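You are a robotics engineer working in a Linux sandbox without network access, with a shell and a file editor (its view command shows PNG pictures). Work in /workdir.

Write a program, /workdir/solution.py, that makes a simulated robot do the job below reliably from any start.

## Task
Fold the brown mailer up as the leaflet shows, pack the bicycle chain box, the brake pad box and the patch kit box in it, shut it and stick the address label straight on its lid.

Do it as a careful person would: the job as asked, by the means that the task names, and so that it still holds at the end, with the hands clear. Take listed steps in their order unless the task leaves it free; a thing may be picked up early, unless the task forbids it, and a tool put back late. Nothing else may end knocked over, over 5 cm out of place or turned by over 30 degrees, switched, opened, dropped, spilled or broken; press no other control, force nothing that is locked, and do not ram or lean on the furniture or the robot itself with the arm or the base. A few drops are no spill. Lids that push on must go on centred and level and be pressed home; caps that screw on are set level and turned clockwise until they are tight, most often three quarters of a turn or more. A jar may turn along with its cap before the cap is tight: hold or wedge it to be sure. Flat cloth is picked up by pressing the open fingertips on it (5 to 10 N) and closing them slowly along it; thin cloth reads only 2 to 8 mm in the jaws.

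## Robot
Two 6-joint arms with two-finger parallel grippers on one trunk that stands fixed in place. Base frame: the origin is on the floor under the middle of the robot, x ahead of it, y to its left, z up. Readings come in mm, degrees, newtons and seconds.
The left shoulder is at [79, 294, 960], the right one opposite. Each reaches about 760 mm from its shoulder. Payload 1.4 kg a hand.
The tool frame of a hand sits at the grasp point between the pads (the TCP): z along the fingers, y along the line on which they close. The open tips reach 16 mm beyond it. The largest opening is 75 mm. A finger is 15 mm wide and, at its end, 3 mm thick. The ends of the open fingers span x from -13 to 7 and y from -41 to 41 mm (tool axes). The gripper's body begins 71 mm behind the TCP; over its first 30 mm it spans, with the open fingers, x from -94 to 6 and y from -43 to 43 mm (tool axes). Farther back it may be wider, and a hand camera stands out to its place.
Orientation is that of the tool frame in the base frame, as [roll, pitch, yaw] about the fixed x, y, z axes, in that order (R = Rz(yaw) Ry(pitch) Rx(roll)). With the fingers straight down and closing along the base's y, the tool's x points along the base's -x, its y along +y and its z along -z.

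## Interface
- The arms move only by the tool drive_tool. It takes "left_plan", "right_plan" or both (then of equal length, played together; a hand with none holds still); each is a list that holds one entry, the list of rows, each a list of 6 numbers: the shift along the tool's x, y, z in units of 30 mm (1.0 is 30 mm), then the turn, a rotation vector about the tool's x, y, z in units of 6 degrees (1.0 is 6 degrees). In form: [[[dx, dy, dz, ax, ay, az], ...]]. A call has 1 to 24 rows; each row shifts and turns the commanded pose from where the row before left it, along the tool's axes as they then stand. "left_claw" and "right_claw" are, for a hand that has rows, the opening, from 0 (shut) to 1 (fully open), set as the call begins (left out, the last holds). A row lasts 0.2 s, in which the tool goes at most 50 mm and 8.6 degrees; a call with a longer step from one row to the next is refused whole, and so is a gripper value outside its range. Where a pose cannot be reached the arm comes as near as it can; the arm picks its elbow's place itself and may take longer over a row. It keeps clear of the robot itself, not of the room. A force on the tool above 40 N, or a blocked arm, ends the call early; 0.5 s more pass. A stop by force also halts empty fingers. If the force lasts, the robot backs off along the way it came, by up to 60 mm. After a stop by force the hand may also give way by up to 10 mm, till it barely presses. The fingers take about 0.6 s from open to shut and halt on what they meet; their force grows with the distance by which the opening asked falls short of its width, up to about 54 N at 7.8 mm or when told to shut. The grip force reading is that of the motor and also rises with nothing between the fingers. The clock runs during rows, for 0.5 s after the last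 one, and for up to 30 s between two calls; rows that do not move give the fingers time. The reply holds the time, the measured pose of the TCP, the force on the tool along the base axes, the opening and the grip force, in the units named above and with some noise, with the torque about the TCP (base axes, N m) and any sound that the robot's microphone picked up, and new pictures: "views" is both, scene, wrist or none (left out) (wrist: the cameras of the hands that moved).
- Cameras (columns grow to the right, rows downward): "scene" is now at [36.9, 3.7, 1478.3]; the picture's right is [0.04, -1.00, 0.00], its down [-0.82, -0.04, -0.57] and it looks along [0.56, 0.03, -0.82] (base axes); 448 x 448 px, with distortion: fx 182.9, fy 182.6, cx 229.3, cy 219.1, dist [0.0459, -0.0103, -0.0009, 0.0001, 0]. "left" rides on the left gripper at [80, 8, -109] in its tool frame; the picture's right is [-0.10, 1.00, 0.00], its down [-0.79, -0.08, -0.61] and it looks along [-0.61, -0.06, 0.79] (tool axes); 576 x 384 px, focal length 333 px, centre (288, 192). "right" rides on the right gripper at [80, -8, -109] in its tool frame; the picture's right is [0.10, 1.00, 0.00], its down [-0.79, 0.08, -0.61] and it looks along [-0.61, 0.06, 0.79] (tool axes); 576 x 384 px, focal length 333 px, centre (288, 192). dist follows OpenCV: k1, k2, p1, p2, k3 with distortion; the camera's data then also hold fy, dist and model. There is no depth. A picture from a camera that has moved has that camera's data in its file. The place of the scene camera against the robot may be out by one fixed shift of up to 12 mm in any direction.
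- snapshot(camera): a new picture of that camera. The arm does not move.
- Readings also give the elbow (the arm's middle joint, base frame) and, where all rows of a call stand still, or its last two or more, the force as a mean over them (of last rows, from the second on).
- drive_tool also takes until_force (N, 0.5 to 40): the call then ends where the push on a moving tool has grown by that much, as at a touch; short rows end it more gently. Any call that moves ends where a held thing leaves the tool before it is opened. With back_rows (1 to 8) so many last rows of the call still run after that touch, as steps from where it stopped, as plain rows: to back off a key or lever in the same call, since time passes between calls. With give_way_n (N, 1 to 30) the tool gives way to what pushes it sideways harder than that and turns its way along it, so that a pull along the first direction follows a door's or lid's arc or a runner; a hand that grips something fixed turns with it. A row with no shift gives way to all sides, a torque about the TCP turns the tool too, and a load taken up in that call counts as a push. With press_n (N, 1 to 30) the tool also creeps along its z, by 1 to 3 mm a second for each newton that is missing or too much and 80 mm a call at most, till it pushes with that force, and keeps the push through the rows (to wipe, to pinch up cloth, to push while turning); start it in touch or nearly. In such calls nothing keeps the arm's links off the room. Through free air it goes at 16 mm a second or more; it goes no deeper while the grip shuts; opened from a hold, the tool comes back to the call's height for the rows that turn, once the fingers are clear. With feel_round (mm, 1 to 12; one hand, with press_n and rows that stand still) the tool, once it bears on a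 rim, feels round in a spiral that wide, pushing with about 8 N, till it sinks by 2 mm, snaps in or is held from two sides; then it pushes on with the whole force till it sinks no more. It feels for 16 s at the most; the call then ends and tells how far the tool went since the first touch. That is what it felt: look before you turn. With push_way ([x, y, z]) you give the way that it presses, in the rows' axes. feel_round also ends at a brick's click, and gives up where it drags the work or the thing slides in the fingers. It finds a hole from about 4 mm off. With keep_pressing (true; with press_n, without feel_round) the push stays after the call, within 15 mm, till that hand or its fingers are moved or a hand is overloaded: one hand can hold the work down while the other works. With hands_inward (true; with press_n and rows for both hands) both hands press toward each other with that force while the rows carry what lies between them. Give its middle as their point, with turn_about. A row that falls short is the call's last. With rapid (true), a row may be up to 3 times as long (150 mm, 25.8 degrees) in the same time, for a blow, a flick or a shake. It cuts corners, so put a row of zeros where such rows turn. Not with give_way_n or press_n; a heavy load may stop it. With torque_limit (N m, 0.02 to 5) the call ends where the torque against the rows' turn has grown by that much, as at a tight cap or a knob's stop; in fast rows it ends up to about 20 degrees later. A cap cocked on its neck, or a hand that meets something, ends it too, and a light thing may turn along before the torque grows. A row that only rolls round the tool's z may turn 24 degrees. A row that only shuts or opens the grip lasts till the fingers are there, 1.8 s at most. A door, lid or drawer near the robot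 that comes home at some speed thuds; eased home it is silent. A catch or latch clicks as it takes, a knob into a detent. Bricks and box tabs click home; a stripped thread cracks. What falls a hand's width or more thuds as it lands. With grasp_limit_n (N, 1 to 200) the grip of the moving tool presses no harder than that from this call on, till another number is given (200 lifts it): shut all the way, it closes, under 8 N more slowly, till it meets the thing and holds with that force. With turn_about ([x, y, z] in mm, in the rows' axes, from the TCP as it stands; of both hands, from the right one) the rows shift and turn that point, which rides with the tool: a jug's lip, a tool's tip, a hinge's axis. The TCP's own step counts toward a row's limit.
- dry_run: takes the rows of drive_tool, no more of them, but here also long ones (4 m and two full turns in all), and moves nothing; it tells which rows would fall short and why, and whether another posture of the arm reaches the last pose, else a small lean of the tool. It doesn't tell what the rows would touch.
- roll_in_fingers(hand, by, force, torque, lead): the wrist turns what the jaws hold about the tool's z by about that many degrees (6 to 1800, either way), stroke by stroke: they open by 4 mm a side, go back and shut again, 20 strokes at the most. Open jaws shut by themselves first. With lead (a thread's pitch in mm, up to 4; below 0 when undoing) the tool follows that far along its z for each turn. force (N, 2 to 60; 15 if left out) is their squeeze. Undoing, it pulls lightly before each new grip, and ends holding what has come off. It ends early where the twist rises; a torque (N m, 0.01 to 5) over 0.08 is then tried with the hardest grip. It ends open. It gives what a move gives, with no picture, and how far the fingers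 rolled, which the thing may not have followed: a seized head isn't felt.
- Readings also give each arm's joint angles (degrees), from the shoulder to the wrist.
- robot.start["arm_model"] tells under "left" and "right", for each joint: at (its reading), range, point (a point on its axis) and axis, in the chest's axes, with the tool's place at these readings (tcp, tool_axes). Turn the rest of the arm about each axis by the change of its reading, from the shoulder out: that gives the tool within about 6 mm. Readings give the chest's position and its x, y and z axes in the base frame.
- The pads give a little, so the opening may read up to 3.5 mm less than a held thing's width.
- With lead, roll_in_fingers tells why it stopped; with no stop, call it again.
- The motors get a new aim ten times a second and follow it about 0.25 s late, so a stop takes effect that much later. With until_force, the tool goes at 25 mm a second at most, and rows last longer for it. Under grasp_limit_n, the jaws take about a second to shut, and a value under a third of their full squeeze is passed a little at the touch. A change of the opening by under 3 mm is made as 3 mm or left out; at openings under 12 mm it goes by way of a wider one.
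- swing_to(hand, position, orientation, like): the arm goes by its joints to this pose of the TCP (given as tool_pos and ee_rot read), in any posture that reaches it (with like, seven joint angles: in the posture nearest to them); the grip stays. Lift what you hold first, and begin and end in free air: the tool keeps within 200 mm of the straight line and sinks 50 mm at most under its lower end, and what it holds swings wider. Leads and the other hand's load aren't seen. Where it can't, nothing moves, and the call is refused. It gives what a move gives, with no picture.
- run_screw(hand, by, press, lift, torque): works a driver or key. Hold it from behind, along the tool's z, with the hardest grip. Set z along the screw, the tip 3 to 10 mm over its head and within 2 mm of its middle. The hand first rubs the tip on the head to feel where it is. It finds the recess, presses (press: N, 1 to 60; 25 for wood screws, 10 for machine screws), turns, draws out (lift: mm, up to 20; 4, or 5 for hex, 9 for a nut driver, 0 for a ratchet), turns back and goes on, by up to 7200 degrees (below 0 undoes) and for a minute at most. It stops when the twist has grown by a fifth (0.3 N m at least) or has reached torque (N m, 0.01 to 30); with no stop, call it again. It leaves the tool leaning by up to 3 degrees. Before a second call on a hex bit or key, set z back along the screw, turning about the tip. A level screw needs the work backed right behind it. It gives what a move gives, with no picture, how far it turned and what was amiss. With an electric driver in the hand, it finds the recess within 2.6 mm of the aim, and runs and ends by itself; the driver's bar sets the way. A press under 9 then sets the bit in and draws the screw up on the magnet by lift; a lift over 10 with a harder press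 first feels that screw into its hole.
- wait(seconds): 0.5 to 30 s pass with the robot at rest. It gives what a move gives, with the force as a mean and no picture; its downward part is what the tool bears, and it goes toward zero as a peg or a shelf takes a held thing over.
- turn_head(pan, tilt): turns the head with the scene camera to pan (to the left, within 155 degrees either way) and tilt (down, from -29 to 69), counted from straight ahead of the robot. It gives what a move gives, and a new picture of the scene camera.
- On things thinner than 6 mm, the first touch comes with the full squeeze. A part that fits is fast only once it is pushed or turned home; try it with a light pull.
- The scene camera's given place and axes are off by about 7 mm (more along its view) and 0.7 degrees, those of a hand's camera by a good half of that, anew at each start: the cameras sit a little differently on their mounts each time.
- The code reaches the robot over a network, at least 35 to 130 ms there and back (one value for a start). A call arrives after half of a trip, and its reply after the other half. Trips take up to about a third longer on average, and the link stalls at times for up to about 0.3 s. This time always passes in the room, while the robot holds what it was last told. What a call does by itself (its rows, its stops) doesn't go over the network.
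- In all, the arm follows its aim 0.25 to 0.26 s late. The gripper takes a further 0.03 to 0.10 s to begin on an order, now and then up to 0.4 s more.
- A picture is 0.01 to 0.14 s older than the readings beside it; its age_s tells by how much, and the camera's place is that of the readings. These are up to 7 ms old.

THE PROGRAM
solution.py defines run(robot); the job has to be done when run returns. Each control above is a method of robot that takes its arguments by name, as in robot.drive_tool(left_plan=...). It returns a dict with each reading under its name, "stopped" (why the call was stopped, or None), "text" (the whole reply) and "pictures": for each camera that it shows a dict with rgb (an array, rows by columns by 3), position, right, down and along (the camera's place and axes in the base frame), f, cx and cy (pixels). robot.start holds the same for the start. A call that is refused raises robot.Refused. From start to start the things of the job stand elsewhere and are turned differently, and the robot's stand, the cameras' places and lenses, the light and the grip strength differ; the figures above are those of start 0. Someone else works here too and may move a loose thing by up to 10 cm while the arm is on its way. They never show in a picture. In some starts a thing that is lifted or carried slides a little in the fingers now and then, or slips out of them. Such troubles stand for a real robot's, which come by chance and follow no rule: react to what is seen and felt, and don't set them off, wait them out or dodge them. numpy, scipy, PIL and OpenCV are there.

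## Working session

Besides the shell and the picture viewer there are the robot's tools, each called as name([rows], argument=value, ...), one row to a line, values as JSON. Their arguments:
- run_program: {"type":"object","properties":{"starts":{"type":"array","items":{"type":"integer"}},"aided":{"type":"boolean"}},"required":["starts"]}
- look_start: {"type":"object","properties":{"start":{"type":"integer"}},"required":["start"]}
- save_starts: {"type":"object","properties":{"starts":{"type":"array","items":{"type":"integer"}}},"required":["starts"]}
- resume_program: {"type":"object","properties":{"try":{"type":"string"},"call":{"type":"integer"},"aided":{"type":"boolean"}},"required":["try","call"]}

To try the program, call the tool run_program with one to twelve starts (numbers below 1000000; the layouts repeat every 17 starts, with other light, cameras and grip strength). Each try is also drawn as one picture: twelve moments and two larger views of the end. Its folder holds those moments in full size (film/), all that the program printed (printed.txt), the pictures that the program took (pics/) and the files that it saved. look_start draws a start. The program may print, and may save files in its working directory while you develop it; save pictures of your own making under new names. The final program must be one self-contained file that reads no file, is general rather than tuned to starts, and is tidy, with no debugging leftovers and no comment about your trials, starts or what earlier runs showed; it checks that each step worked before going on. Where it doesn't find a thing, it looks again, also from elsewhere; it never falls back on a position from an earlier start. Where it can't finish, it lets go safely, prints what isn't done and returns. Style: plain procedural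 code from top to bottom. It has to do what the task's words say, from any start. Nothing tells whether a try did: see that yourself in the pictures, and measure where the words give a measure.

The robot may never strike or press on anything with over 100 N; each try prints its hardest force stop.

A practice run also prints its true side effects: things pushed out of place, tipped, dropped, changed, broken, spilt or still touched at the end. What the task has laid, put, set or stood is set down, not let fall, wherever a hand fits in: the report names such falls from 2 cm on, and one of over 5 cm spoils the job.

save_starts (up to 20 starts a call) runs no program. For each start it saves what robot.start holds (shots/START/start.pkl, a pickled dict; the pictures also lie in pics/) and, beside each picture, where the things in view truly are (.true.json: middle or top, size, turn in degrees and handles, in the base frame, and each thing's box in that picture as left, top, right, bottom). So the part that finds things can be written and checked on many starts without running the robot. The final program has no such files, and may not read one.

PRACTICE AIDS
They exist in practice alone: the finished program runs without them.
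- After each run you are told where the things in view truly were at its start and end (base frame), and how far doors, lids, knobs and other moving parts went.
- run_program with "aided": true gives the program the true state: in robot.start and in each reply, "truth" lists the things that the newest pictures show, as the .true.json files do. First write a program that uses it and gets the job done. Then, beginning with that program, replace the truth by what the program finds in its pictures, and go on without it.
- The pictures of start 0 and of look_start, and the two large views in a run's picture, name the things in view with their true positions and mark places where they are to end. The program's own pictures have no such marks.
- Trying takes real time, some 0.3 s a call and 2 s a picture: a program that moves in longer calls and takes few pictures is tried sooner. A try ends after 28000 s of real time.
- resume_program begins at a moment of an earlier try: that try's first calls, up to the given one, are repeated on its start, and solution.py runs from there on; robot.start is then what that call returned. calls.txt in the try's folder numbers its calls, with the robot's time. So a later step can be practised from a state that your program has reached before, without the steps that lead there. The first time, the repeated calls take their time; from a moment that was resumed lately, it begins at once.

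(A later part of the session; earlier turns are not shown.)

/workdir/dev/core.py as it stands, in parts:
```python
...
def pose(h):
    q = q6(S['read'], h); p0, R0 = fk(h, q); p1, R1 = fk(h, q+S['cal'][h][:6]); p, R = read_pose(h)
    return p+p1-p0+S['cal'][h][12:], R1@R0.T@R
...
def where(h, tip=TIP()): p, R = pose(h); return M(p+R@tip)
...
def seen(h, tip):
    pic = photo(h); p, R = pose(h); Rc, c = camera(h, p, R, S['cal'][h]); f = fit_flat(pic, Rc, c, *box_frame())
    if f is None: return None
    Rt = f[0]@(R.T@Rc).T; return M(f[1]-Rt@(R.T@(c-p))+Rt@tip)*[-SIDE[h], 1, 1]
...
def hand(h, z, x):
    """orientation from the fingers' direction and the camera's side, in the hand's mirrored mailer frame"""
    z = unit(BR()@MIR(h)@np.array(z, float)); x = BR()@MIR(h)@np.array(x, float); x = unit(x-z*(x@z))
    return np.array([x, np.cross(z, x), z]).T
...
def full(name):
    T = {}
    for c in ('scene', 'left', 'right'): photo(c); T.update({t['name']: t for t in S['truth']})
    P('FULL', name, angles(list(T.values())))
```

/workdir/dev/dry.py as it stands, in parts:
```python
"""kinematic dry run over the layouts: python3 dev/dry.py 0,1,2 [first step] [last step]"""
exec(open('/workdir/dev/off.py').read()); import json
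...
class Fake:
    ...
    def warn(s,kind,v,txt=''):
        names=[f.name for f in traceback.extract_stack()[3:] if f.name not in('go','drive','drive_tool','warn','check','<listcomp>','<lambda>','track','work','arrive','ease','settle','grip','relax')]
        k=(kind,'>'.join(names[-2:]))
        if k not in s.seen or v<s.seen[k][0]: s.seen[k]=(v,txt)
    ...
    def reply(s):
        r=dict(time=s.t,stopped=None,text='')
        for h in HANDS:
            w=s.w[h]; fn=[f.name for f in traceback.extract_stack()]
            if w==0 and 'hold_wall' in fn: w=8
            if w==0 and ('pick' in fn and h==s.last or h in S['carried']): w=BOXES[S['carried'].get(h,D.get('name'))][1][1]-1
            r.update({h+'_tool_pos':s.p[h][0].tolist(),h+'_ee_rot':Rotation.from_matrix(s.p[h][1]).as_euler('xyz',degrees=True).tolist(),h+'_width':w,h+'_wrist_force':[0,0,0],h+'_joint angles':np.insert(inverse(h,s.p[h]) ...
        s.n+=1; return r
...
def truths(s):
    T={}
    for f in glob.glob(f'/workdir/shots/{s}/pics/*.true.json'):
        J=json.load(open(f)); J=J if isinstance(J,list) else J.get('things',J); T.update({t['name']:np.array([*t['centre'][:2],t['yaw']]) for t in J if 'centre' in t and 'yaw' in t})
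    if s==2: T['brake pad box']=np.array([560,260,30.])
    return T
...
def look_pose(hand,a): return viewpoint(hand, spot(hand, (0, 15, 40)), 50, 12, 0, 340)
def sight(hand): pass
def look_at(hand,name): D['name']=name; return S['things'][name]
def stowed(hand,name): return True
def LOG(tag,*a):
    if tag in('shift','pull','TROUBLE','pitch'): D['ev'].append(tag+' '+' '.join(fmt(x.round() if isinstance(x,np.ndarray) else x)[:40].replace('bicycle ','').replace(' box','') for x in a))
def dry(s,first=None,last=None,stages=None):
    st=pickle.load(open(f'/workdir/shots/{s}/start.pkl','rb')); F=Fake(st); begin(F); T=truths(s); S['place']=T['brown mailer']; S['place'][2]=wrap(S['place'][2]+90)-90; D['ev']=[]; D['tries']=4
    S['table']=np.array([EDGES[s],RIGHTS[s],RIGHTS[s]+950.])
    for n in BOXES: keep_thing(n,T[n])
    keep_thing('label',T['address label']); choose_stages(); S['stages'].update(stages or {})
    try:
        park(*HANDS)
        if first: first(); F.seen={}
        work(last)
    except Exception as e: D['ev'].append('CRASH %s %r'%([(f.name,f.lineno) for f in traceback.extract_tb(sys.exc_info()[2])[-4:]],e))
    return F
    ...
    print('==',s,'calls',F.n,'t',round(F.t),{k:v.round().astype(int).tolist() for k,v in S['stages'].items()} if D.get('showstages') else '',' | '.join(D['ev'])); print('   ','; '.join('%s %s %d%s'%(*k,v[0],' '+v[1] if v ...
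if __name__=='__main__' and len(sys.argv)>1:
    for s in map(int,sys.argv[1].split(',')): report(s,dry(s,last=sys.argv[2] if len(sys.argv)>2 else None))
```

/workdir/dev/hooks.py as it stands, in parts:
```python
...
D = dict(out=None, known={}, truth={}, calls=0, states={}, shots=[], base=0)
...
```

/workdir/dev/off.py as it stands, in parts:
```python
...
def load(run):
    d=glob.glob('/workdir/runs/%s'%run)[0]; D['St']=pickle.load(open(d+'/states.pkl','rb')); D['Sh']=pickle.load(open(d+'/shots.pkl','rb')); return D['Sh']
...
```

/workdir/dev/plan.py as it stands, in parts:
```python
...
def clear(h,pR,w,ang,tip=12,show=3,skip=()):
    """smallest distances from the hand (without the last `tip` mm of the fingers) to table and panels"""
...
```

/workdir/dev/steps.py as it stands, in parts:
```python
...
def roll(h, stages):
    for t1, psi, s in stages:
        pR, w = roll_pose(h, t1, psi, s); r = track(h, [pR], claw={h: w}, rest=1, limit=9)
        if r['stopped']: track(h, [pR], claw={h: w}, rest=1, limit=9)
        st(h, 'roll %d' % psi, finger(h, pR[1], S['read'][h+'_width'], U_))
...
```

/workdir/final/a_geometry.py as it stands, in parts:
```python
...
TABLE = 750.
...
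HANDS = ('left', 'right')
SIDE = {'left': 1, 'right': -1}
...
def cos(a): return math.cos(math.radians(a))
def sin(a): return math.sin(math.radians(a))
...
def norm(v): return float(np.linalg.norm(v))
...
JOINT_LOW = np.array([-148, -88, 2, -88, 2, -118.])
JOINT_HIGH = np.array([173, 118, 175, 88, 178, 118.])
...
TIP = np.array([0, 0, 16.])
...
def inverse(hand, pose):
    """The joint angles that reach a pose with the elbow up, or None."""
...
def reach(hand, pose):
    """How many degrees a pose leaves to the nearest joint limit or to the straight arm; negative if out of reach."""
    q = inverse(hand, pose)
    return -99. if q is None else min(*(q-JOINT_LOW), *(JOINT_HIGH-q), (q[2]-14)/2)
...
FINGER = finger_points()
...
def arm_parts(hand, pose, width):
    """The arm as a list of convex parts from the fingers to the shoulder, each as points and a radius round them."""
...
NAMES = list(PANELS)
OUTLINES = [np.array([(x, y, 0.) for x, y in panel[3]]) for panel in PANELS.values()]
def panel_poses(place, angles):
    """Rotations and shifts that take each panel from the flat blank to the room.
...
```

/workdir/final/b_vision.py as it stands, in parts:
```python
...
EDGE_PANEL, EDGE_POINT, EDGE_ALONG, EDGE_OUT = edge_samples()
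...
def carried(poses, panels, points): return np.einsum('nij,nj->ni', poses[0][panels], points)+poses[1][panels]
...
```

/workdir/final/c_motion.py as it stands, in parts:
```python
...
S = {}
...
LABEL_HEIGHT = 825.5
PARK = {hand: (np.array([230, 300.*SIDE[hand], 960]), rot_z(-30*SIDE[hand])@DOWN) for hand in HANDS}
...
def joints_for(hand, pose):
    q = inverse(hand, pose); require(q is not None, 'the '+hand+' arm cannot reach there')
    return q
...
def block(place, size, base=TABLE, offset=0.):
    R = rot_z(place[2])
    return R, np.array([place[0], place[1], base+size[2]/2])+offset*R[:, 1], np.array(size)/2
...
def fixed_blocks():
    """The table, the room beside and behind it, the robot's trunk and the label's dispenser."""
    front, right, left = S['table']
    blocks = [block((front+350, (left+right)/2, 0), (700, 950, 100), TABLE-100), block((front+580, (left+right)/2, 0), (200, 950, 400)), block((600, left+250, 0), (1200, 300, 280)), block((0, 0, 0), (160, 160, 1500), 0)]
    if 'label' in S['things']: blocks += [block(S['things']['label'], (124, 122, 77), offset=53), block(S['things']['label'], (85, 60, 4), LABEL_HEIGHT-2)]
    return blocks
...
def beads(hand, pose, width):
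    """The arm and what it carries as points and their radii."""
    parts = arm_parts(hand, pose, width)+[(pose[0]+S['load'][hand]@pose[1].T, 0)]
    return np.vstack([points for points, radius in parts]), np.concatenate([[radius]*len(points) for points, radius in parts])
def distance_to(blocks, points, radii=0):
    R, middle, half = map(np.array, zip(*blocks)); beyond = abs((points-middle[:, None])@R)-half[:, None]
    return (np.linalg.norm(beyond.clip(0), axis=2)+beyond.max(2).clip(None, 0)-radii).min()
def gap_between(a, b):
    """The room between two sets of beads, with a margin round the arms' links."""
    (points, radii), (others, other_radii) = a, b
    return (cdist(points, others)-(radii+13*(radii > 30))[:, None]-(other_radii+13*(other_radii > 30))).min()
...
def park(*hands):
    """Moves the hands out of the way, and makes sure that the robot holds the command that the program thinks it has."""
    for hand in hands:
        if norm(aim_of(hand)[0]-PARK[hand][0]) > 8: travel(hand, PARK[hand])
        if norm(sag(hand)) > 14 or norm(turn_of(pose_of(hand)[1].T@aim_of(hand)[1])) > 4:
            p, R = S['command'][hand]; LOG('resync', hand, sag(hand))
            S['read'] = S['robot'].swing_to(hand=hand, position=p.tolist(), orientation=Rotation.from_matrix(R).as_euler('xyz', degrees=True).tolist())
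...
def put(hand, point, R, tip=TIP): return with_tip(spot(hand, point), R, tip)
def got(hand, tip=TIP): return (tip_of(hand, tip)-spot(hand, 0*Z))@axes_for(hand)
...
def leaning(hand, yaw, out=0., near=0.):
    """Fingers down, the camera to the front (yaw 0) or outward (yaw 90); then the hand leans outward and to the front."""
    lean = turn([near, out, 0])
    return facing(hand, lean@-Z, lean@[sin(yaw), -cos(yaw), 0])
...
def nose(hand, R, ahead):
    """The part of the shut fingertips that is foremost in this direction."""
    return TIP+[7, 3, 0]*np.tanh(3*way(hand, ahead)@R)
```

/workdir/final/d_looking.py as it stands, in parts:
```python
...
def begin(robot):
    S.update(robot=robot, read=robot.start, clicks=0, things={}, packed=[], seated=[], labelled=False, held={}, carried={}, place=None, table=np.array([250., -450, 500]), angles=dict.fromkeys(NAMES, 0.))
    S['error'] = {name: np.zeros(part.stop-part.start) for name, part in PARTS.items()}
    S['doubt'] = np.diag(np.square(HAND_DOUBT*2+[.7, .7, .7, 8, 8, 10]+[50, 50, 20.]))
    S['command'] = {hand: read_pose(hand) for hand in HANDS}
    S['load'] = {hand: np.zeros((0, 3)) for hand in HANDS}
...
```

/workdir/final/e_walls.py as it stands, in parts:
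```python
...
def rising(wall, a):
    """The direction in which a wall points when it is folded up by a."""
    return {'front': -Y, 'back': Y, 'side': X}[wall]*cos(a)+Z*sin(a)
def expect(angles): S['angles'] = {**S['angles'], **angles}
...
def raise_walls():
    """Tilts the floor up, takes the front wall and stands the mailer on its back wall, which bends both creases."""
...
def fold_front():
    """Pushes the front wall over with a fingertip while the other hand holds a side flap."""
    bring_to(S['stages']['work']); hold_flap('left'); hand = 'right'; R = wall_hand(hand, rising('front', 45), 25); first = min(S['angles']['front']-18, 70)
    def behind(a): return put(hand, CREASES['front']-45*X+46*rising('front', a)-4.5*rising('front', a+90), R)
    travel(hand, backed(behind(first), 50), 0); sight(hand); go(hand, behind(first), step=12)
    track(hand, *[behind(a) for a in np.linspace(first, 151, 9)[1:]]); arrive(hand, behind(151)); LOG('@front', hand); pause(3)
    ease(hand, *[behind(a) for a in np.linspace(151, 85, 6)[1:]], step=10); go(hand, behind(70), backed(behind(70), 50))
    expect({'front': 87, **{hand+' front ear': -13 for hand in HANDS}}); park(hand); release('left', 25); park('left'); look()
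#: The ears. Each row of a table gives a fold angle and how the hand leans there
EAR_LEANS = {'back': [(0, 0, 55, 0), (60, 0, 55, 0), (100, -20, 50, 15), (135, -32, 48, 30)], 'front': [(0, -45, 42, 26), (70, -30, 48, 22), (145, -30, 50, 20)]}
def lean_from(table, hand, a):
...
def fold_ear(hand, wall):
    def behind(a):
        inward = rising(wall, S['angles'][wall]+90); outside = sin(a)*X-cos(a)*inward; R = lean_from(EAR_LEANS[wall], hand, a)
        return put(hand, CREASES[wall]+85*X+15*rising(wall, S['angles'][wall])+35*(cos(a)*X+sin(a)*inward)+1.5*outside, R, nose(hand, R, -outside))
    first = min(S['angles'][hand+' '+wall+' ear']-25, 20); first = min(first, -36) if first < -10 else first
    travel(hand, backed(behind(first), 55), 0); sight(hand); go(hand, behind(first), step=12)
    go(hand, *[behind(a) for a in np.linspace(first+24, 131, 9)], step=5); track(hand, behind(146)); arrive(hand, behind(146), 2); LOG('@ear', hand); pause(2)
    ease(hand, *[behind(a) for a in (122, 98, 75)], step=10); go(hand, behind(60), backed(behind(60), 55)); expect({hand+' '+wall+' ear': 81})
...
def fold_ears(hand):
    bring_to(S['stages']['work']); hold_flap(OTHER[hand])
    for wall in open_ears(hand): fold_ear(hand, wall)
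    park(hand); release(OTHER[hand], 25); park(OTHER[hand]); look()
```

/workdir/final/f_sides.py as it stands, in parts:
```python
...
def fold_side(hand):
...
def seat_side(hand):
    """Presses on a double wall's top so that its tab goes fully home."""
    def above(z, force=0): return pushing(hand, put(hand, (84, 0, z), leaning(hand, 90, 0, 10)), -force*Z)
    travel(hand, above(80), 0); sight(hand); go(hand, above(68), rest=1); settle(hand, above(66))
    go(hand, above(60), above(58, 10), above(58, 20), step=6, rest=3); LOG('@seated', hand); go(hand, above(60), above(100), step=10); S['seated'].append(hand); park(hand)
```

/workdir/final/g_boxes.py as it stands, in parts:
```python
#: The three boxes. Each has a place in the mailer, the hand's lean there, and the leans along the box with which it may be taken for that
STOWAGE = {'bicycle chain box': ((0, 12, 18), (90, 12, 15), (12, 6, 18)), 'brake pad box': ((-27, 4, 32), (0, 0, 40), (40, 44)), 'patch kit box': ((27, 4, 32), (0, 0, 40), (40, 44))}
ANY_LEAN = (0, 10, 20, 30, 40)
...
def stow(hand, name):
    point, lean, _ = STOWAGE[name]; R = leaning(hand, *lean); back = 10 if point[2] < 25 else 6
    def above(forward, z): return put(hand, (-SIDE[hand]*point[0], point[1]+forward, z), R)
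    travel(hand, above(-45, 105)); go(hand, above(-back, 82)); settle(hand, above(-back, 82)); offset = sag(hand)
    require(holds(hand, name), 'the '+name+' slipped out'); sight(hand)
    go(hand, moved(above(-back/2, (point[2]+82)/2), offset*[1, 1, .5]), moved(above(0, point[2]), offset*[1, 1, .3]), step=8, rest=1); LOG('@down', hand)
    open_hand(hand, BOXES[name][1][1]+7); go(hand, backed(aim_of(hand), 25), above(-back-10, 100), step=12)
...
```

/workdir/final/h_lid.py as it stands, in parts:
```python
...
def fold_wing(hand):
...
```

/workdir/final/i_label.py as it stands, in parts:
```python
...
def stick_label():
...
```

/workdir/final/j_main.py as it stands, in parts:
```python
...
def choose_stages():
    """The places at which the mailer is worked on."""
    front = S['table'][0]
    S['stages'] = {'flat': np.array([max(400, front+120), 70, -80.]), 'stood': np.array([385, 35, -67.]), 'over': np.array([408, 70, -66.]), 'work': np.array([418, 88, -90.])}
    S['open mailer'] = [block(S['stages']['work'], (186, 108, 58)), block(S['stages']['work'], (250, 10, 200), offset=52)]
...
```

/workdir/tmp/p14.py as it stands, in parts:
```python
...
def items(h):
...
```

```bash
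cd /workdir && python3 - <<'E'
import re
s=open('dev/dry.py').read()
s=s.replace("def sight(hand): pass","""def sight(hand): pass
real_pushing=pushing
def pushing(hand,pose,force,tip=TIP):
    r=reach(hand,real_pushing(hand,pose,force,tip))
    if r<0: S['robot'].warn('pushlimit '+hand[0],r)
    return pose
def print(*a,**k):
    if not str(a[0]).startswith('Trouble'): __builtins__['print'](*a,**k) if isinstance(__builtins__,dict) else __builtins__.print(*a,**k)""")
s=s.replace("    if tag in('shift','pull','TROUBLE','pitch'):","    if tag=='TROUBLE': D['ev'].append('TROUBLE %s %s'%([(f.name,f.lineno) for f in traceback.extract_tb(a[0].__traceback__)[1:4]],a[0])); raise KeyError('stop')\n    if tag in('shift','pull','pitch'):")
s=s.replace("    except Exception as e:","    except KeyError as e: pass\n    except Exception as e:")
open('dev/dry.py','w').write(s)
E
python3 dev/dry.py 12
```

```text
== 12 calls 61 t 120  pull brake pad [ 646. 288. -110.] | shift patch kit [ 405. -228. -153.] 0 [ 410. -280. 0.] | TROUBLE [('raise_walls', 90), ('track', 71), ('joints_for', 10)] the right arm cannot reach there
    
```

```bash
cd /workdir && cat > dev/scan.py <<'E'
"""margins of one step as a function of the mailer's place (travel is teleport)"""
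src=open('/workdir/dev/dry.py').read().replace("__name__=='__main__'","False"); exec(src)
M={}
class Quick(Fake):
    def check(s,h):
        q=inverse(h,s.p[h]); m=np.minimum(q-JOINT_LOW,JOINT_HIGH-q); low('reach',min(m.min(),(q[2]-14)/2),h[0]+('j%d'%(m.argmin()+1) if m.min()<(q[2]-14)/2 else 'far'))
        B={k:beads(k,s.p[k],s.w[k]) for k in HANDS}; low('gap',gap_between(B['left'],B['right']),''); pts,rad=B[h]; nf=2*len(FINGER); n=len(pts)-len(S['load'][h])
        low('table',(pts[nf:n,2]-rad[nf:n]).min()-TABLE,h[0]); low('trunk',distance_to(fixed_blocks()[3:4],pts,rad),h[0]); k=pts[:,2]-rad<TABLE+100; M['pts'].append(np.c_[pts,rad,np.full(len(rad),SIDE[h])][k])
        if S['place'] is not None and h==s.last: 
            key=(tuple(S['place']),tuple(S['angles'].values()))
            if key!=M.get('key'): M['key']=key; c=carried(panel_poses(S['place'],S['angles']),EDGE_PANEL,EDGE_POINT)[::2]; M['card'].append(c)
def low(k,v,t):
    if v<M.get(k,(1e9,))[0]: M[k]=(v,t,[f.name for f in traceback.extract_stack() if f.name in STEPS][-1:])
STEPS='press tip_up bend_pinched raise_walls fold_back fold_front fold_ear catch_side sweep_side raise_side roll_side draw_walls lock_side seat_side stow hold_wall fold_wing bend_tuck hold_top shut_lid stick_label take_label slide release'.split()
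def travel(hand,goal,claw=None):
    F=S['robot']; joints_for(hand,goal); S['command'][hand]=goal; F.p[hand]=goal; F.last=hand
    if claw is not None: F.w[hand]=claw
    S['read']=F.reply()
    if norm(goal[0]-PARK[hand][0])>1: F.check(hand)
def look(expected=None,hands=HANDS): expect(expected or {}); park(*hands)
def bring_to(*a): pass
def pushing(hand,pose,force,tip=TIP):
    c=real_pushing(hand,pose,force,tip); low('push',reach(hand,c),hand[0]); return pose
ST=pickle.load(open('/workdir/shots/12/start.pkl','rb'))
def trial(fn,place,angles={},stages={}):
    M.clear(); M.update(pts=[],card=[]); F=Quick(ST); begin(F); S['place']=np.array(place,float); expect(angles); S['table']=np.array([250.,-450,500]); choose_stages(); S['stages'].update({k:np.array(v,float) for k,v in stages.items()}); park(*HANDS)
    try: fn()
    except RuntimeError as e: M['reach']=(-99,'',[f.name for f in traceback.extract_tb(e.__traceback__) if f.name in STEPS][-1:])
    return dict(M)
def brief(m): return ' '.join('%s %d%s'%(k,m[k][0],'(%s %s)'%(m[k][1],''.join(m[k][2])) if m[k][0]<lim else '') for k,lim in (('reach',4),('push',2),('gap',8),('table',4),('trunk',10)) if k in m and m[k][0]<lim+20)
def cell(m):
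    bad=[('%s%d'%(m[k][1] if k=='reach' else k[0].upper(),m[k][0]) if m[k][0]>-99 else 'X'+''.join(m[k][2])[:6]) for k,lim in (('reach',2),('push',0),('gap',8),('table',3),('trunk',5)) if k in m and m[k][0]<lim]
    return bad[0] if bad else 'ok%d'%m['reach'][0]
def table(fn,xs,ys,yaws,angles={},stages=lambda p:{}):
    for yaw in yaws:
        for y in ys: print('yaw %d y %4d '%(yaw,y),' '.join('%-9s'%cell(trial(fn,(x,y,yaw),angles,stages((x,y,yaw)))) for x in xs),flush=True)
E
cat > tmp/s1.py <<'E'
exec(open('/workdir/dev/scan.py').read())
def f():
    try: raise_walls()
    finally: pass
import types
real=release
def release(*a): real(*a); raise StopIteration
def f():
    try: raise_walls()
    except StopIteration: pass
xs=(380,400,420,440,460,480); print(xs)
table(f,xs,(0,40,80,120),(-60,-70,-80,-90))
E
time python3 tmp/s1.py
```

```text
(380, 400, 420, 440, 460, 480)
yaw -60 y    0  Xraise_   Xraise_   Xraise_   Xraise_   Xraise_   Xraise_  
yaw -60 y   40  Xraise_   Xraise_   Xraise_   Xraise_   Xraise_   Xraise_  
yaw -60 y   80  Xraise_   Xraise_   Xraise_   Xraise_   Xraise_   Xraise_  
yaw -60 y  120  Xraise_   Xraise_   Xraise_   Xraise_   Xtip_up   Xtip_up  
yaw -70 y    0  Xraise_   Xraise_   Xraise_   Xraise_   Xraise_   Xraise_  
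yaw -70 y   40  Xraise_   Xraise_   Xraise_   Xraise_   Xraise_   Xraise_  
yaw -70 y   80  Xraise_   Xraise_   Xraise_   Xraise_   Xraise_   Xraise_  
yaw -70 y  120  Xraise_   Xraise_   Xraise_   Xraise_   Xtip_up   Xtip_up  
yaw -80 y    0  Xraise_   Xraise_   Xraise_   Xraise_   Xraise_   Xpress   
yaw -80 y   40  Xraise_   Xraise_   Xraise_   Xraise_   Xraise_   Xpress   
yaw -80 y   80  Xraise_   Xraise_   Xraise_   Xraise_   Xraise_   Xpress   
yaw -80 y  120  Xraise_   Xraise_   Xraise_   Xraise_   Xtip_up   Xpress   
yaw -90 y    0  ok5       ok5       Xraise_   Xpress    Xpress    Xpress   
yaw -90 y   40  ok12      Xraise_   Xraise_   Xpress    Xpress    Xpress   
yaw -90 y   80  ok6       Xraise_   Xraise_   Xpress    Xpress    Xpress   
yaw -90 y  120  Xraise_   Xraise_   Xraise_   Xpress    Xpress    Xpress   
real	0m11.223s
user	0m10.664s
sys	0m0.756s
```

```bash
cd /workdir && grep -n "tip_up\|stand(\|slide(\|back_wall(\|front_wall(" dev/e*.py | cut -c1-260; for r in 03[0-9] 04[0-3]; do for d in runs/${r}_*; do echo "$d: $(head -c 250 $d/out.txt | head -2 | cut -c1-150 | tr '\n' '|')"; done; done
```

```text
dev/e23.py:3:    slide((392,35,-92),{'left':(-120,10),'right':(120,10)}); look('right'); park('right'); mark('slid')
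dev/e23.py:4:    tip_up(); mark('tipped')
dev/e23.py:6:    stand(true('bw')); mark('stood')
dev/e23.py:7:    back_wall(true('bw')); mark('back')
dev/e23.py:8:    front_wall(true('fw')); mark('front')
dev/e24.py:3:    stand(18); mark('stood')
dev/e24.py:4:    back_wall(true('bw')); mark('back')
dev/e24.py:5:    front_wall(true('fw')); mark('front')
dev/e25.py:4:    front_wall(true('fw')); mark('front')
dev/e28.py:4:    front_wall(true('fw')); full('front'); mark('front')
dev/e29.py:3:    back_wall(50); square_up(); mark('back')
dev/e29.py:4:    front_wall(true('fw')); square_up(); full('front'); mark('front')
runs/030_start12: box [394.8  57.6 -91.2]  B[387  60 752] -91 t0|MARK slid 36|
runs/031_start12: box [391.8  30.6 -91.2]  B[384  33 752] -91 t0|MARK slid 36|
runs/032_start12: up [ 55.5  84.8 122.9] [ 2.  -5.5 -3.2] bw=103 fw=2 l=2 low=1 row=1 B[446  31 800] -90 t105|back [ 53.3   2.4 118.1] [ 0.6 -3.6 -0.4] bw=65 fw=10 l=1 low=1 row=1 B[413  32 796] -90 t65|
runs/033_start12: ; look(h); park(h)|    ~~~~~~~~~^^^^^^^^^^^^^^^^^^^^^^^^^^^^^^^^^^^^^^^^^^^^^^^^^^^^^^^|
runs/034_start12: top cmd 150 hand 149.4 [86.5  9.1 31.8] [  0.1   2.1 -12.1] bw=139 fw=46 l=4 lbe=-8 liw=1 llw=2 low=6 lwt=1 B[404  79 769] -92 t9|lse S['robot'].wait(seconds=3); rest = .585*a1|
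runs/035_start12: top cmd 150 hand 149.4 [86.5  9.1 31.8] [  0.1   2.1 -12.1] bw=139 fw=46 l=4 lbe=-8 liw=1 llw=2 low=6 lwt=1 B[404  79 769] -92 t9|poked [19.5 12.4 25. ] [-4.2 -2.9 -3.5] bw=140 fw=43 l=4 lbe=-6 lfe=1 liw=1 llw=2 low=5 lwt=1 rbe=-12 B[397  80 760] -95|
runs/036_start12: top [ 62.4 -24.6  21.4] [-1.  -0.4 -0.3] fw=78 lbe=-1 lfe=-1 liw=1 lwt=1 rbe=76 rfe=130 B[425  95 752] -89 t0|free [146.2 -34.2  56.3] [ 0.8 -2.1  0.2] lbe=-1 lfe=-1 liw=1 lwt=1 rbe=76 rfe=74 B[425  95 752] -89 t0|
runs/037_start12: top [193.7  14.1  28.5] [-6.7 -1.  -0.5] lbe=-1 lfe=-1 liw=1 lwt=1 rbe=76 rfe=74 riw=14 row=2 rwt=14 B[425  95 751] -89 t0|out [216.5  19.8  30.4] [ 1.4 -0.6 -0.2] lbe=-1 lfe=-1 liw=1 lwt=1 rbe=76 rfe=74 riw=1 B[425  95 752] -89 t0|
runs/038_start12:    -1 54 [-7.6  1.6 -3.1]|   8 54 [-5.8  0.8  0.7]|
runs/039_start12:    -1 54 [-7.2  1.9 -2.8]|   6 54 [-5.7 -0.   1. ]|
runs/040_start12: under [205.1 -15.   10.4] [-1.5  1.7 -0.6] lbe=-1 lfe=-1 liw=1 lwt=1 rfe=74 riw=14 rwt=7 B[425  95 752] -89 t0|raise [190.4 -14.6  29.7] [-2.3 -0.7 -0.1] lbe=-1 lfe=-1 liw=1 lwt=1 rfe=74 riw=23 row=3 rwt=13 B[425  95 751] -89 t0|
runs/041_start12: top cmd 150 hand 149.3 [85.3  8.  31.8] [  0.3   2.2 -12.4] bw=139 fw=46 l=4 lbe=-8 liw=1 llw=2 low=6 lwt=1 B[403  78 770] -92 t9|poked [19.2 12.  21.5] [-4.3 -5.6 -5.8] bw=140 fw=43 l=4 lbe=-6 liw=1 llw=2 low=5 lwt=1 rbe=-12 B[395  81 759] -95 t5|
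runs/042_start12: high [73.9 -0.5 83.7] [-1.4 -0.3  0.4] lbe=-1 lfe=-14 liw=1 low=3 lwt=1 rbe=90 rfe=90 riw=21 row=90 rwt=22 B[419  95 756] -92 t3|open [84.2  1.3 76.5] [-0.6  1.1 -1.6] lbe=-1 lfe=-14 liw=1 lwt=1 rbe=89 rfe=89 riw=22 row=89 rwt=20 B[419  95 752] -92 t|
runs/043_start12: pre [138.6  93.8  55. ] [-0.1 -0.3 -0.3] bw=51 fw=47 l=1 low=1 B[385  37 751] -67 t0|in [97.1 74.5 31.3] [ 0.  -1.4  0.1] bw=51 fw=47 l=1 low=1 B[385  37 751] -67 t0|
```

```bash
cd /workdir && sed -i 's/^xs=.*/xs=(350,360,370,380,390,400,410); print(xs)/; s/^table.*/table(f,xs,(10,30,50,70,90),(-84,-90,-96,-102))/' tmp/s1.py && time python3 tmp/s1.py
```

```text
(350, 360, 370, 380, 390, 400, 410)
yaw -84 y   10  ok2       ok3       ok4       rj40      Xraise_   Xraise_   Xraise_  
yaw -84 y   30  ok5       ok6       ok3       Xraise_   Xraise_   Xraise_   Xraise_  
yaw -84 y   50  ok8       ok6       rj40      Xraise_   Xraise_   Xraise_   Xraise_  
yaw -84 y   70  ok9       ok3       Xraise_   Xraise_   Xraise_   Xraise_   Xraise_  
yaw -84 y   90  ok5       Xraise_   Xraise_   Xraise_   Xraise_   Xraise_   Xraise_  
yaw -90 y   10  ok4       ok5       ok5       ok6       ok8       ok4       Xraise_  
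yaw -90 y   30  ok8       ok8       ok9       ok10      ok8       rj41      Xraise_  
yaw -90 y   50  ok11      ok12      ok13      ok11      ok6       Xraise_   Xraise_  
yaw -90 y   70  ok15      ok16      ok14      ok9       Xraise_   Xraise_   Xraise_  
yaw -90 y   90  ok18      ok14      ok10      Xraise_   Xraise_   Xraise_   Xraise_  
yaw -96 y   10  ok8       ok8       ok9       ok10      ok10      ok5       Xpress   
yaw -96 y   30  T4        ok12      ok13      ok13      ok13      ok8       Xpress   
yaw -96 y   50  T-3       ok17      ok17      ok16      ok12      ok7       Xpress   
yaw -96 y   70  G5        G5        G5        G5        G5        G4        Xpress   
yaw -96 y   90  G-1       G-1       G-1       G-1       G-1       G-5       Xpress   
yaw -102 y   10  T-10      T0        ok8       Xpress    Xpress    Xpress    Xpress   
yaw -102 y   30  G5        G5        G3        lj40      Xpress    Xpress    Xpress   
yaw -102 y   50  G-1       G-1       G-4       lj40      Xpress    Xpress    Xpress   
yaw -102 y   70  G-8       G-9       G-12      lj40      Xpress    Xpress    Xpress   
yaw -102 y   90  G-16      G-17      G-20      lj4-1     Xpress    Xpress    Xpress   
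real	0m17.134s
user	0m15.987s
sys	0m1.340s
```

```bash
cd /workdir && cat > tmp/s2.py <<'E'
exec(open('/workdir/dev/scan.py').read())
A1={'front':47,'back':50}; A2={'front':47,'back':84}; A3={'front':85,'back':82,'left front ear':-13,'right front ear':-13}
A4={'front':81,'back':78,**{h+' '+w+' ear':81 for h in HANDS for w in('front','back')}}
A5={**A4,'right outer':90,'right top':82,'right inner':98,'right front ear':90,'right back ear':90,'front':88,'back':85}
A6={**A5,'left outer':90,'left top':82,'left inner':98,'left front ear':90,'left back ear':90,'front':90,'back':88}
A7={**A6,'left wing':92,'right wing':92}; A8={**A7,'tuck':48}; A9={**A8,'lid':90,'tuck':90}
def stw(h,n):
    def f(): S['carried'][h]=n; S['read']=S['robot'].reply(); S['robot'].w[h]=0; stow(h,n)
    return f
def lab():
    global take_label; take_label=lambda: None; stick_label()
STEPS_={'front':(fold_front,A2),'earsR':(lambda:fold_ears('right'),A3),'earsL':(lambda:fold_ears('left'),A3),'sideR':(lambda:fold_side('right'),A4),'sideL':(lambda:fold_side('left'),A5),
'seat':(lambda:[seat_side(h) for h in HANDS],A6),'chain':(stw('left','bicycle chain box'),A6),'brake':(stw('left','brake pad box'),A6),'patch':(stw('right','patch kit box'),A6),
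'wingR':(lambda:fold_wing('right'),A6),'wingL':(lambda:fold_wing('left'),A6),'tuck':(bend_tuck,A7),'shut':(shut_lid,A8),'label':(lab,A9)}
if __name__=='__main__' and sys.argv[0].endswith('s2.py'):
    P=[(418,88,-90),(398,88,-90),(438,88,-90),(418,58,-90),(418,28,-90),(418,118,-90),(418,88,-84),(418,88,-96)]; print(P)
    for k,(fn,a) in STEPS_.items(): print('%-6s'%k,' '.join('%-9s'%cell(trial(fn,p,a)) for p in P),'|',brief(trial(fn,P[0],a)),flush=True)
E
time python3 tmp/s2.py
```

```text
[(418, 88, -90), (398, 88, -90), (438, 88, -90), (418, 58, -90), (418, 28, -90), (418, 118, -90), (418, 88, -84), (418, 88, -96)]
front  T1        T-9       ok41      ok47      ok42      T-2       ok45      T-1       | gap 25 trunk 1(r fold_front)
earsR  ok18      ok14      ok23      ok16      ok16      ok21      ok16      ok13      | reach 18 table 16
earsL  ok13      ok19      ok5       ok21      ok18      ok4       ok15      Xfold_e   | reach 13 table 16
sideR  ok19      ok14      ok24      ok18      ok17      ok21      ok27      G3        | reach 19 gap 10 table 14
sideL  G6        G5        G6        G6        G6        G6        G6        G6        | gap 6( roll_side) table 14
seat   ok24      ok27      ok20      ok29      ok33      ok17      ok24      ok23      | 
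chain  ok46      ok48      ok43      ok43      ok40      ok48      ok45      ok46      | 
brake  ok43      ok40      ok47      ok48      ok51      ok39      ok45      ok41      | 
patch  ok36      ok38      ok34      ok41      ok44      ok31      ok38      ok34      | 
wingR  ok28      ok25      ok32      ok32      ok34      ok24      ok28      ok27      | 
wingL  ok26      ok28      ok22      ok31      ok32      ok18      ok30      ok11      | 
tuck   ok9       ok7       ok12      ok6       G6        ok13      G7        ok10      | reach 9 gap 15
shut   ok11      ok18      Xshut_l   ok15      ok16      Xshut_l   Xshut_l   ok18      | reach 11
label  G-10      G-2       G-9       ok23      ok22      G-35      ok23      G-30      | reach 23 gap -10( stick_label) trunk 4(r stick_label)
real	0m14.767s
user	0m14.000s
sys	0m0.964s
```

```bash
cd /workdir && cat > tmp/s3.py <<'E'
exec(open('/workdir/tmp/s2.py').read())
FEED={s:truths(s)['address label'] for s in range(17)}
def feed(m,starts=range(17)):
    P=np.vstack(m['pts']); C=np.vstack(m['card']); out={}
    for s in starts:
        bl=[block(FEED[s],(124,122,77),offset=53),block(FEED[s],(85,60,4),LABEL_HEIGHT-2)]
        out[s]=min(distance_to(bl,P[:,:3],P[:,3]),distance_to(bl,C)+0)
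    return out
def worst(m): return ' '.join('%d:%d'%(s,v) for s,v in sorted(feed(m).items(),key=lambda x:x[1]) if v<15)
if sys.argv[0].endswith('s3.py'):
  for p in [(410,60,-90),(410,85,-90),(410,60,-84)]:
    print(p)
    for k,(fn,a) in STEPS_.items():
        m=trial(fn,p,a); print('  %-6s %-9s'%(k,cell(m)),worst(m),flush=True)
E
time python3 tmp/s3.py
```

```text
(410, 60, -90)
  front  T1        
  earsR  ok15      8:-37 13:-36 16:-36 5:-36 9:-36 14:-24 11:-15 4:-5 12:-1 0:1
  earsL  ok19      
  sideR  ok16      7:-15 1:11
  sideL  G6        
  seat   ok30      
  chain  ok44      
  brake  ok47      
  patch  ok41      
  wingR  ok30      
  wingL  ok32      
  tuck   ok5       
  shut   ok18      
  label  ok24      
(410, 85, -90)
  front  T-2       
  earsR  ok16      8:-36 5:-36 16:-36 13:-34 9:-31 11:-16 14:-11 12:0 4:1 0:12
  earsL  ok16      
  sideR  ok17      7:-1
  sideL  G6        
  seat   ok26      
  chain  ok46      
  brake  ok42      
  patch  ok37      
  wingR  ok27      
  wingL  ok28      
  tuck   ok8       
  shut   ok14      
  label  G-5       
(410, 60, -84)
  front  ok42      
  earsR  ok19      8:-37 5:-36 13:-36 16:-36 9:-36 11:-33 14:-19 12:-18 4:-5 6:4 0:6
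  earsL  ok9       14:0 13:4 9:6 16:10 8:11
  sideR  ok24      7:-18 14:-1 13:4 9:6 0:6 1:14
  sideL  G6        
  seat   ok30      
  chain  ok43      
  brake  ok49      
  patch  ok42      
  wingR  ok30      
  wingL  ok30      
  tuck   G2        
  shut   ok6       
  label  ok24      
real	0m6.804s
user	0m6.817s
sys	0m0.180s
```

```bash
cd /workdir && cat >> dev/scan.py <<'E'
def poly_dist(P,poly):
    a=poly[:,:2]; b=np.roll(a,-1,0); e=b-a; d=P[:,None,:2]-a
    t=np.clip((d*e).sum(2)/((e*e).sum(1)+1e-9),0,1); dist=np.linalg.norm(d-t[...,None]*e,axis=2).min(1)
    ins=((((a[:,1]>P[:,None,1])!=(b[:,1]>P[:,None,1]))&(P[:,None,0]<a[:,0]+e[:,0]*d[...,1]/(e[:,1]+1e-12))).sum(1)%2)==1
    return np.hypot(np.where(ins,0,dist),P[:,2])
def _fine():
    out=[]
    for z in np.r_[np.arange(16,-42,-4.),-42,-52,-62]:
        x0=np.interp(-z,[-16,0,20,33,42],[-6,-19,-47,-70,-95]); t=np.interp(-z,[-16,42,62],[3,22,25])
        for x in np.linspace(x0,7,max(3,int((7-x0)/7))): out+=[(x,0,z),(x,t,z)]
        for y in np.linspace(0,t,4)[1:-1]: out+=[(x0,y,z),(7,y,z)]
    return np.array(out)
FINE=_fine(); BODY=np.array([(x,y,z) for x in np.linspace(-95,8,11) for y in np.linspace(-43,43,9) for z in (-62,-76,-90) if z==-62 or abs(y)==43 or x in(-95,8)])
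def clear(hand,pose,w,angles=None,trim=12,skip=()):
    parts=arm_parts(hand,pose,w); F=FINE[FINE[:,2]<=16-trim]; loc=np.vstack([F*[1,s,1]+[0,s*w/2,0] for s in(-1,1)]+[BODY])
    pts=np.vstack([pose[0]+loc@pose[1].T]+[p for p,r in parts[3:]]); rad=np.r_[np.zeros(len(loc)),np.concatenate([[r]*len(p) for p,r in parts[3:]])]
    out=[((pts[:,2]-rad).min()-TABLE,'table')]
    for n,R,t,o in zip(NAMES,*panel_poses(S['place'],{**S['angles'],**(angles or {})}),OUTLINES):
        if n not in skip: out.append(((poly_dist((pts-t)@R,o)-1.5-rad).min(),n))
    return sorted(out)
FEED={s:truths(s)['address label'] for s in range(17)}
FB=[b for s in FEED for b in (block(FEED[s],(124,122,77),offset=53),block(FEED[s],(85,60,4),LABEL_HEIGHT-2))]
def feeders(hand,pose,w): return distance_to(FB,*beads(hand,pose,w))
E
cat > tmp/s4.py <<'E'
exec(open('/workdir/tmp/s2.py').read()); import itertools
trial(lambda:0,(410,70,-90),A3); hand='right'; wall='back'
def behind(a,lean,r,s=35):
    inward = rising(wall, S['angles'][wall]+90); outside = sin(a)*X-cos(a)*inward; R = leaning(hand,*lean)
    return put(hand, CREASES[wall]+85*X+r*rising(wall, S['angles'][wall])+s*(cos(a)*X+sin(a)*inward)+1.5*outside, R, nose(hand, R, -outside))
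for a in (-30,0,30,60,100,135):
  res=[]
  for r in (15,24,30):
    for lean in itertools.product((-45,-30,-15,0,15,30,45),(25,32,39,46,55),(0,10,20,30)):
        p=behind(a,lean,r); f=feeders(hand,p,0)
        if f<6 or reach(hand,p)<8: continue
        c=clear(hand,p,0,{'right back ear':max(a,0)},skip=('right back ear',)*(a>=0)); e=clear(hand,p,0,{'right back ear':max(a,0)},trim=22)
        res.append((min(f-4,c[0][0],12),r,lean,round(f),'%s %d'%c[0][::-1],'ear %d'%[v for v,n in e if n=='right back ear'][0]))
  res.sort(key=lambda x:-x[0]); print('a',a,len(res))
  for r in (15,24,30):
    for x in [x for x in res if x[1]==r][:4]: print('   ',*x[1:])
E
time python3 tmp/s4.py
```

```text
a -30 104
    15 (45, 55, 20) 6 right back ear 0 ear 0
    15 (45, 32, 10) 11 right wing 0 ear 0
    15 (0, 25, 20) 7 right wing 0 ear 0
    15 (15, 25, 10) 7 right wing 0 ear 3
    24 (45, 46, 20) 13 right back ear 1 ear 1
    24 (0, 32, 30) 8 right back ear 0 ear 0
    24 (15, 39, 20) 8 right wing 0 ear 3
    24 (45, 32, 10) 13 right wing 0 ear 4
    30 (30, 46, 20) 7 right back ear 5 ear 6
    30 (15, 46, 30) 9 right back ear 2 ear 3
    30 (0, 32, 20) 9 right wing 2 ear 8
    30 (45, 55, 20) 7 right back ear 4 ear 4
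a 0 136
    15 (15, 39, 30) 18 right wing 9 ear 4
    15 (0, 32, 30) 13 right wing 8 ear 4
    15 (-15, 25, 30) 10 right wing 7 ear 3
    15 (30, 46, 30) 23 right wing 5 ear 5
    24 (15, 39, 30) 21 right wing 10 ear 8
    24 (15, 46, 30) 14 right wing 18 ear 8
    24 (30, 46, 20) 15 right wing 9 ear 8
    24 (0, 32, 30) 18 right wing 8 ear 8
    30 (15, 46, 30) 17 right wing 16 ear 12
    30 (0, 32, 30) 20 right wing 11 ear 12
    30 (30, 55, 30) 19 table 10 ear 12
    30 (0, 39, 30) 14 right wing 19 ear 12
a 30 186
    15 (-15, 25, 30) 17 right wing 12 ear 1
    15 (15, 46, 30) 20 right wing 12 ear 3
    15 (-45, 25, 30) 15 right outer 21 ear 3
    15 (0, 32, 30) 22 right wing 10 ear 1
    24 (-15, 25, 30) 23 right wing 13 ear 7
    24 (0, 39, 30) 19 right wing 17 ear 7
    24 (15, 46, 30) 25 right wing 10 ear 8
    24 (0, 32, 30) 30 right wing 10 ear 7
    30 (-15, 25, 30) 28 right wing 14 ear 10
    30 (-15, 32, 30) 18 right wing 21 ear 10
    30 (0, 39, 30) 23 right wing 15 ear 10
    30 (30, 55, 30) 33 table 12 ear 10
a 60 267
    15 (-45, 25, 20) 21 right wing 19 ear 1
    15 (-45, 25, 30) 32 right outer 21 ear 0
    15 (-45, 32, 20) 19 right outer 18 ear 3
    15 (-45, 32, 30) 27 right outer 19 ear 2
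    24 (-45, 25, 20) 20 right wing 19 ear 7
    24 (-45, 25, 30) 32 right outer 30 ear 6
    24 (-45, 32, 20) 16 right wing 25 ear 8
    24 (-45, 32, 30) 27 right outer 28 ear 7
    30 (-45, 25, 20) 22 right wing 19 ear 11
    30 (-45, 25, 30) 31 right wing 32 ear 10
    30 (-45, 32, 30) 26 right outer 34 ear 11
    30 (-45, 39, 30) 21 right outer 31 ear 12
a 100 391
    15 (-45, 25, 30) 46 right wing 20 ear 6
    15 (-45, 32, 20) 30 right wing 12 ear 8
    15 (-45, 32, 30) 42 right outer 19 ear 9
    15 (-45, 39, 20) 23 right outer 15 ear 11
    24 (-45, 25, 30) 47 right wing 20 ear 10
    24 (-45, 32, 20) 30 right wing 12 ear 10
    24 (-45, 32, 30) 41 right wing 25 ear 11
    24 (-45, 39, 20) 25 right wing 18 ear 12
    30 (-45, 25, 30) 49 right wing 20 ear 14
    30 (-45, 32, 20) 29 right wing 12 ear 14
    30 (-45, 32, 30) 41 right wing 24 ear 14
    30 (-45, 39, 20) 27 right wing 18 ear 15
a 135 409
    15 (-45, 39, 30) 42 right wing 11 ear 13
    15 (-30, 55, 30) 40 right inner 10 ear 11
    15 (-45, 46, 30) 36 right inner 9 ear 13
    15 (-30, 55, 20) 30 right wing 8 ear 7
    24 (-45, 46, 30) 37 back 14 ear 13
    24 (-30, 55, 30) 39 right wing 12 ear 11
    24 (-45, 39, 30) 40 right wing 10 ear 13
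    24 (-45, 32, 30) 44 right wing 6 ear 12
    30 (-45, 46, 30) 37 right wing 14 ear 13
    30 (-45, 39, 30) 40 right wing 10 ear 13
    30 (-30, 55, 30) 38 right wing 8 ear 11
    30 (-45, 32, 30) 44 right wing 6 ear 12
real	0m29.759s
user	0m29.854s
sys	0m0.088s
```

```bash
cd /workdir && python3 - <<'E'
s=open('final/e_walls.py').read()
s=s.replace("EAR_LEANS = {'back': [(0, 0, 55, 0), (60, 0, 55, 0), (100, -20, 50, 15), (135, -32, 48, 30)], ","EAR_LEANS = {'back': [(20, 12, 43, 27), (60, -8, 44, 28), (100, -24, 47, 29), (135, -32, 48, 30)], ")
s=s.replace("85*X+15*rising(wall, S['angles'][wall])+35*","85*X+(26 if wall == 'back' else 15)*rising(wall, S['angles'][wall])+35*")
s=s.replace("first = min(S['angles'][hand+' '+wall+' ear']-25, 20); first = min(first, -36) if first < -10 else first","first = max(S['angles'][hand+' '+wall+' ear']-29, -38)")
open('final/e_walls.py','w').write(s)
E
cat > tmp/s5.py <<'E'
exec(open('/workdir/tmp/s3.py').read())
c=np.array(eval(sys.argv[1]),float); P=[c]+[c+d*s for d in (14*X,14*Y,4*Z) for s in(-1,1)]; print([p.tolist() for p in P])
for k,(fn,a) in STEPS_.items():
    if len(sys.argv)>2 and k not in sys.argv[2].split(','): continue
    ms=[trial(fn,p,a) for p in P]; print('%-6s'%k,' '.join('%-7s'%cell(m) for m in ms),'|',brief(ms[0]),'|',worst(ms[0]),'|',min(min(feed(m).values()) for m in ms).round(),flush=True)
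E
time python3 tmp/s5.py "(410,75,-91)"
```

```text
[[410.0, 75.0, -91.0], [396.0, 75.0, -91.0], [424.0, 75.0, -91.0], [410.0, 61.0, -91.0], [410.0, 89.0, -91.0], [410.0, 75.0, -95.0], [410.0, 75.0, -87.0]]
front  T-1     T-8     ok43    T1      T-3     T-3     T2      | gap 25 trunk -1(r fold_front) |  | 42.0
earsR  ok15    ok12    ok18    ok14    ok16    ok11    ok19    | reach 15 table 16 | 16:7 9:9 8:10 5:12 13:14 | 3.0
earsL  ok23    ok19    ok26    ok21    ok24    ok29    ok16    | reach 23 table 16 |  | 13.0
sideR  ok15    ok12    ok18    ok15    ok16    G5      ok20    | reach 15 gap 10 table 14 | 7:-9 | -14.0
sideL  G6      G4      G6      G6      G6      G6      G6      | gap 6( roll_side) table 14 |  | 71.0
seat   ok27    ok29    ok25    ok30    ok25    ok27    ok27    |  |  | 74.0
chain  ok45    ok47    ok44    ok44    ok47    ok46    ok45    |  |  | 74.0
brake  ok44    ok41    ok46    ok46    ok41    ok42    ok45    |  |  | 74.0
patch  ok39    ok40    ok37    ok41    ok37    ok37    ok40    |  |  | 74.0
wingR  ok28    ok26    ok31    ok30    ok26    ok28    ok29    |  |  | 64.0
wingL  ok28    ok30    ok26    ok31    ok24    ok19    ok31    |  |  | 74.0
tuck   ok7     ok5     ok8     ok5     ok9     ok7     ok7     | reach 7 gap 14 |  | 98.0
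shut   ok17    ok21    ok12    ok19    ok15    ok21    ok11    | reach 17 |  | 98.0
label  G0      G6      G-2     ok24    G-12    G-14    ok24    | gap 0( stick_label) trunk 3(r stick_label) |  | 98.0
real	0m11.500s
user	0m11.343s
sys	0m0.352s
```

```bash
cd /workdir && sed -i "s/R = wall_hand(hand, rising('front', 45), 25); first/R = wall_hand(hand, rising('front', 54), 25); first/" final/e_walls.py && cat > tmp/s6.py <<'E'
exec(open('/workdir/tmp/s3.py').read())
old=Quick.check; seen={}
def check(s,h):
    old(s,h); fn=[f.name for f in traceback.extract_stack() if f.name in STEPS][-1:]
    for i,(p,r) in enumerate(arm_parts(h,s.p[h],s.w[h])):
        for st in (7,1):
            d=distance_to(FB[2*st:2*st+2],p,r); k=(st,*fn,i)
            if d<min(15,seen.get(k,(99,))[0]): seen[k]=(round(d),got(h).round(),p[0].round(),p[-1].round())
Quick.check=check
trial(STEPS_['sideR'][0],(410,75,-91),A4)
for k,v in seen.items(): print(k,*v)
E
python3 tmp/s6.py; python3 tmp/s5.py "(410,75,-91)" front; cat shots/7/pics/*scene.true.json | head -c 1500
```

```text
(7, 'sweep_side', 2) -10 [226.  -3.  44.] [ 444. -261.  807.] [ 343. -183.  855.]
(7, 'sweep_side', 0) 2 [226.  -3.  44.] [ 408. -147.  768.] [ 357. -209.  788.]
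[[410.0, 75.0, -91.0], [396.0, 75.0, -91.0], [424.0, 75.0, -91.0], [410.0, 61.0, -91.0], [410.0, 89.0, -91.0], [410.0, 75.0, -95.0], [410.0, 75.0, -87.0]]
front  ok42    ok43    ok41    ok44    ok40    ok40    ok43    | gap 24 trunk 13 |  | 42.0
{"time_s": 0.0, "things": [{"name": "brown mailer", "centre": [444.0, -48.0, 751.0], "size": [176.0, 98.0, 3.0], "yaw": -53.0, "tilt": 0, "foot_top_z": [750.0, 753.0], "box": [212, 186, 265, 230]}, {"name": "bicycle chain box", "centre": [360.0, 280.0, 760.0], "size": [95.0, 45.0, 20.0], "yaw": -56.0, "tilt": 0, "foot_top_z": [750.0, 770.0], "box": [128, 217, 161, 243]}, {"name": "brown mailer inside", "top": [447.0, -46.0, 753.0], "size": [132.0, 71.0], "yaw": -53.0}, {"name": "brake pad box", "centre": [469.0, 208.0, 759.0], "size": [70.0, 42.0, 18.0], "yaw": -97.0, "tilt": 0, "foot_top_z": [750.0, 768.0], "box": [158, 196, 171, 209]}, {"name": "patch kit box", "centre": [326.0, -269.0, 760.0], "size": [75.0, 38.0, 20.0], "yaw": -115.0, "tilt": 0, "foot_top_z": [750.0, 770.0], "box": [291, 223, 317, 242]}, {"name": "address label", "centre": [441.0, -313.0, 826.0], "size": [85.0, 60.0, 0.0], "yaw": -92.0, "tilt": 0, "foot_top_z": [825.0, 826.0], "box": [302, 186, 322, 201]}, {"name": "brown mailer left inner wall", "centre": [338.0, 93.0, 751.0], "handles": [[327.0, 109.0, 751.0]], "moves": "turns", "axis": [0.8, 0.6, 0.0], "pivot": [354.0, 72.0, 751.0], "now": -0.0, "shut_open": [90.0, 0.0], "box": [190, 221, 213, 248]}, {"name": "brown mailer left front ear", "centre": [320.0, -8.0, 751.0], "handles": [[314.0, 7.0, 751.0]], "moves": "turns", "axis": [0.8, 0.6, 0.0], "pivot": [331.0, -26.0, 751.0], "now": -0.0, "shut_open": [90.0, 0.0], "box": [220, 230, 238, 244]}, {"name
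```

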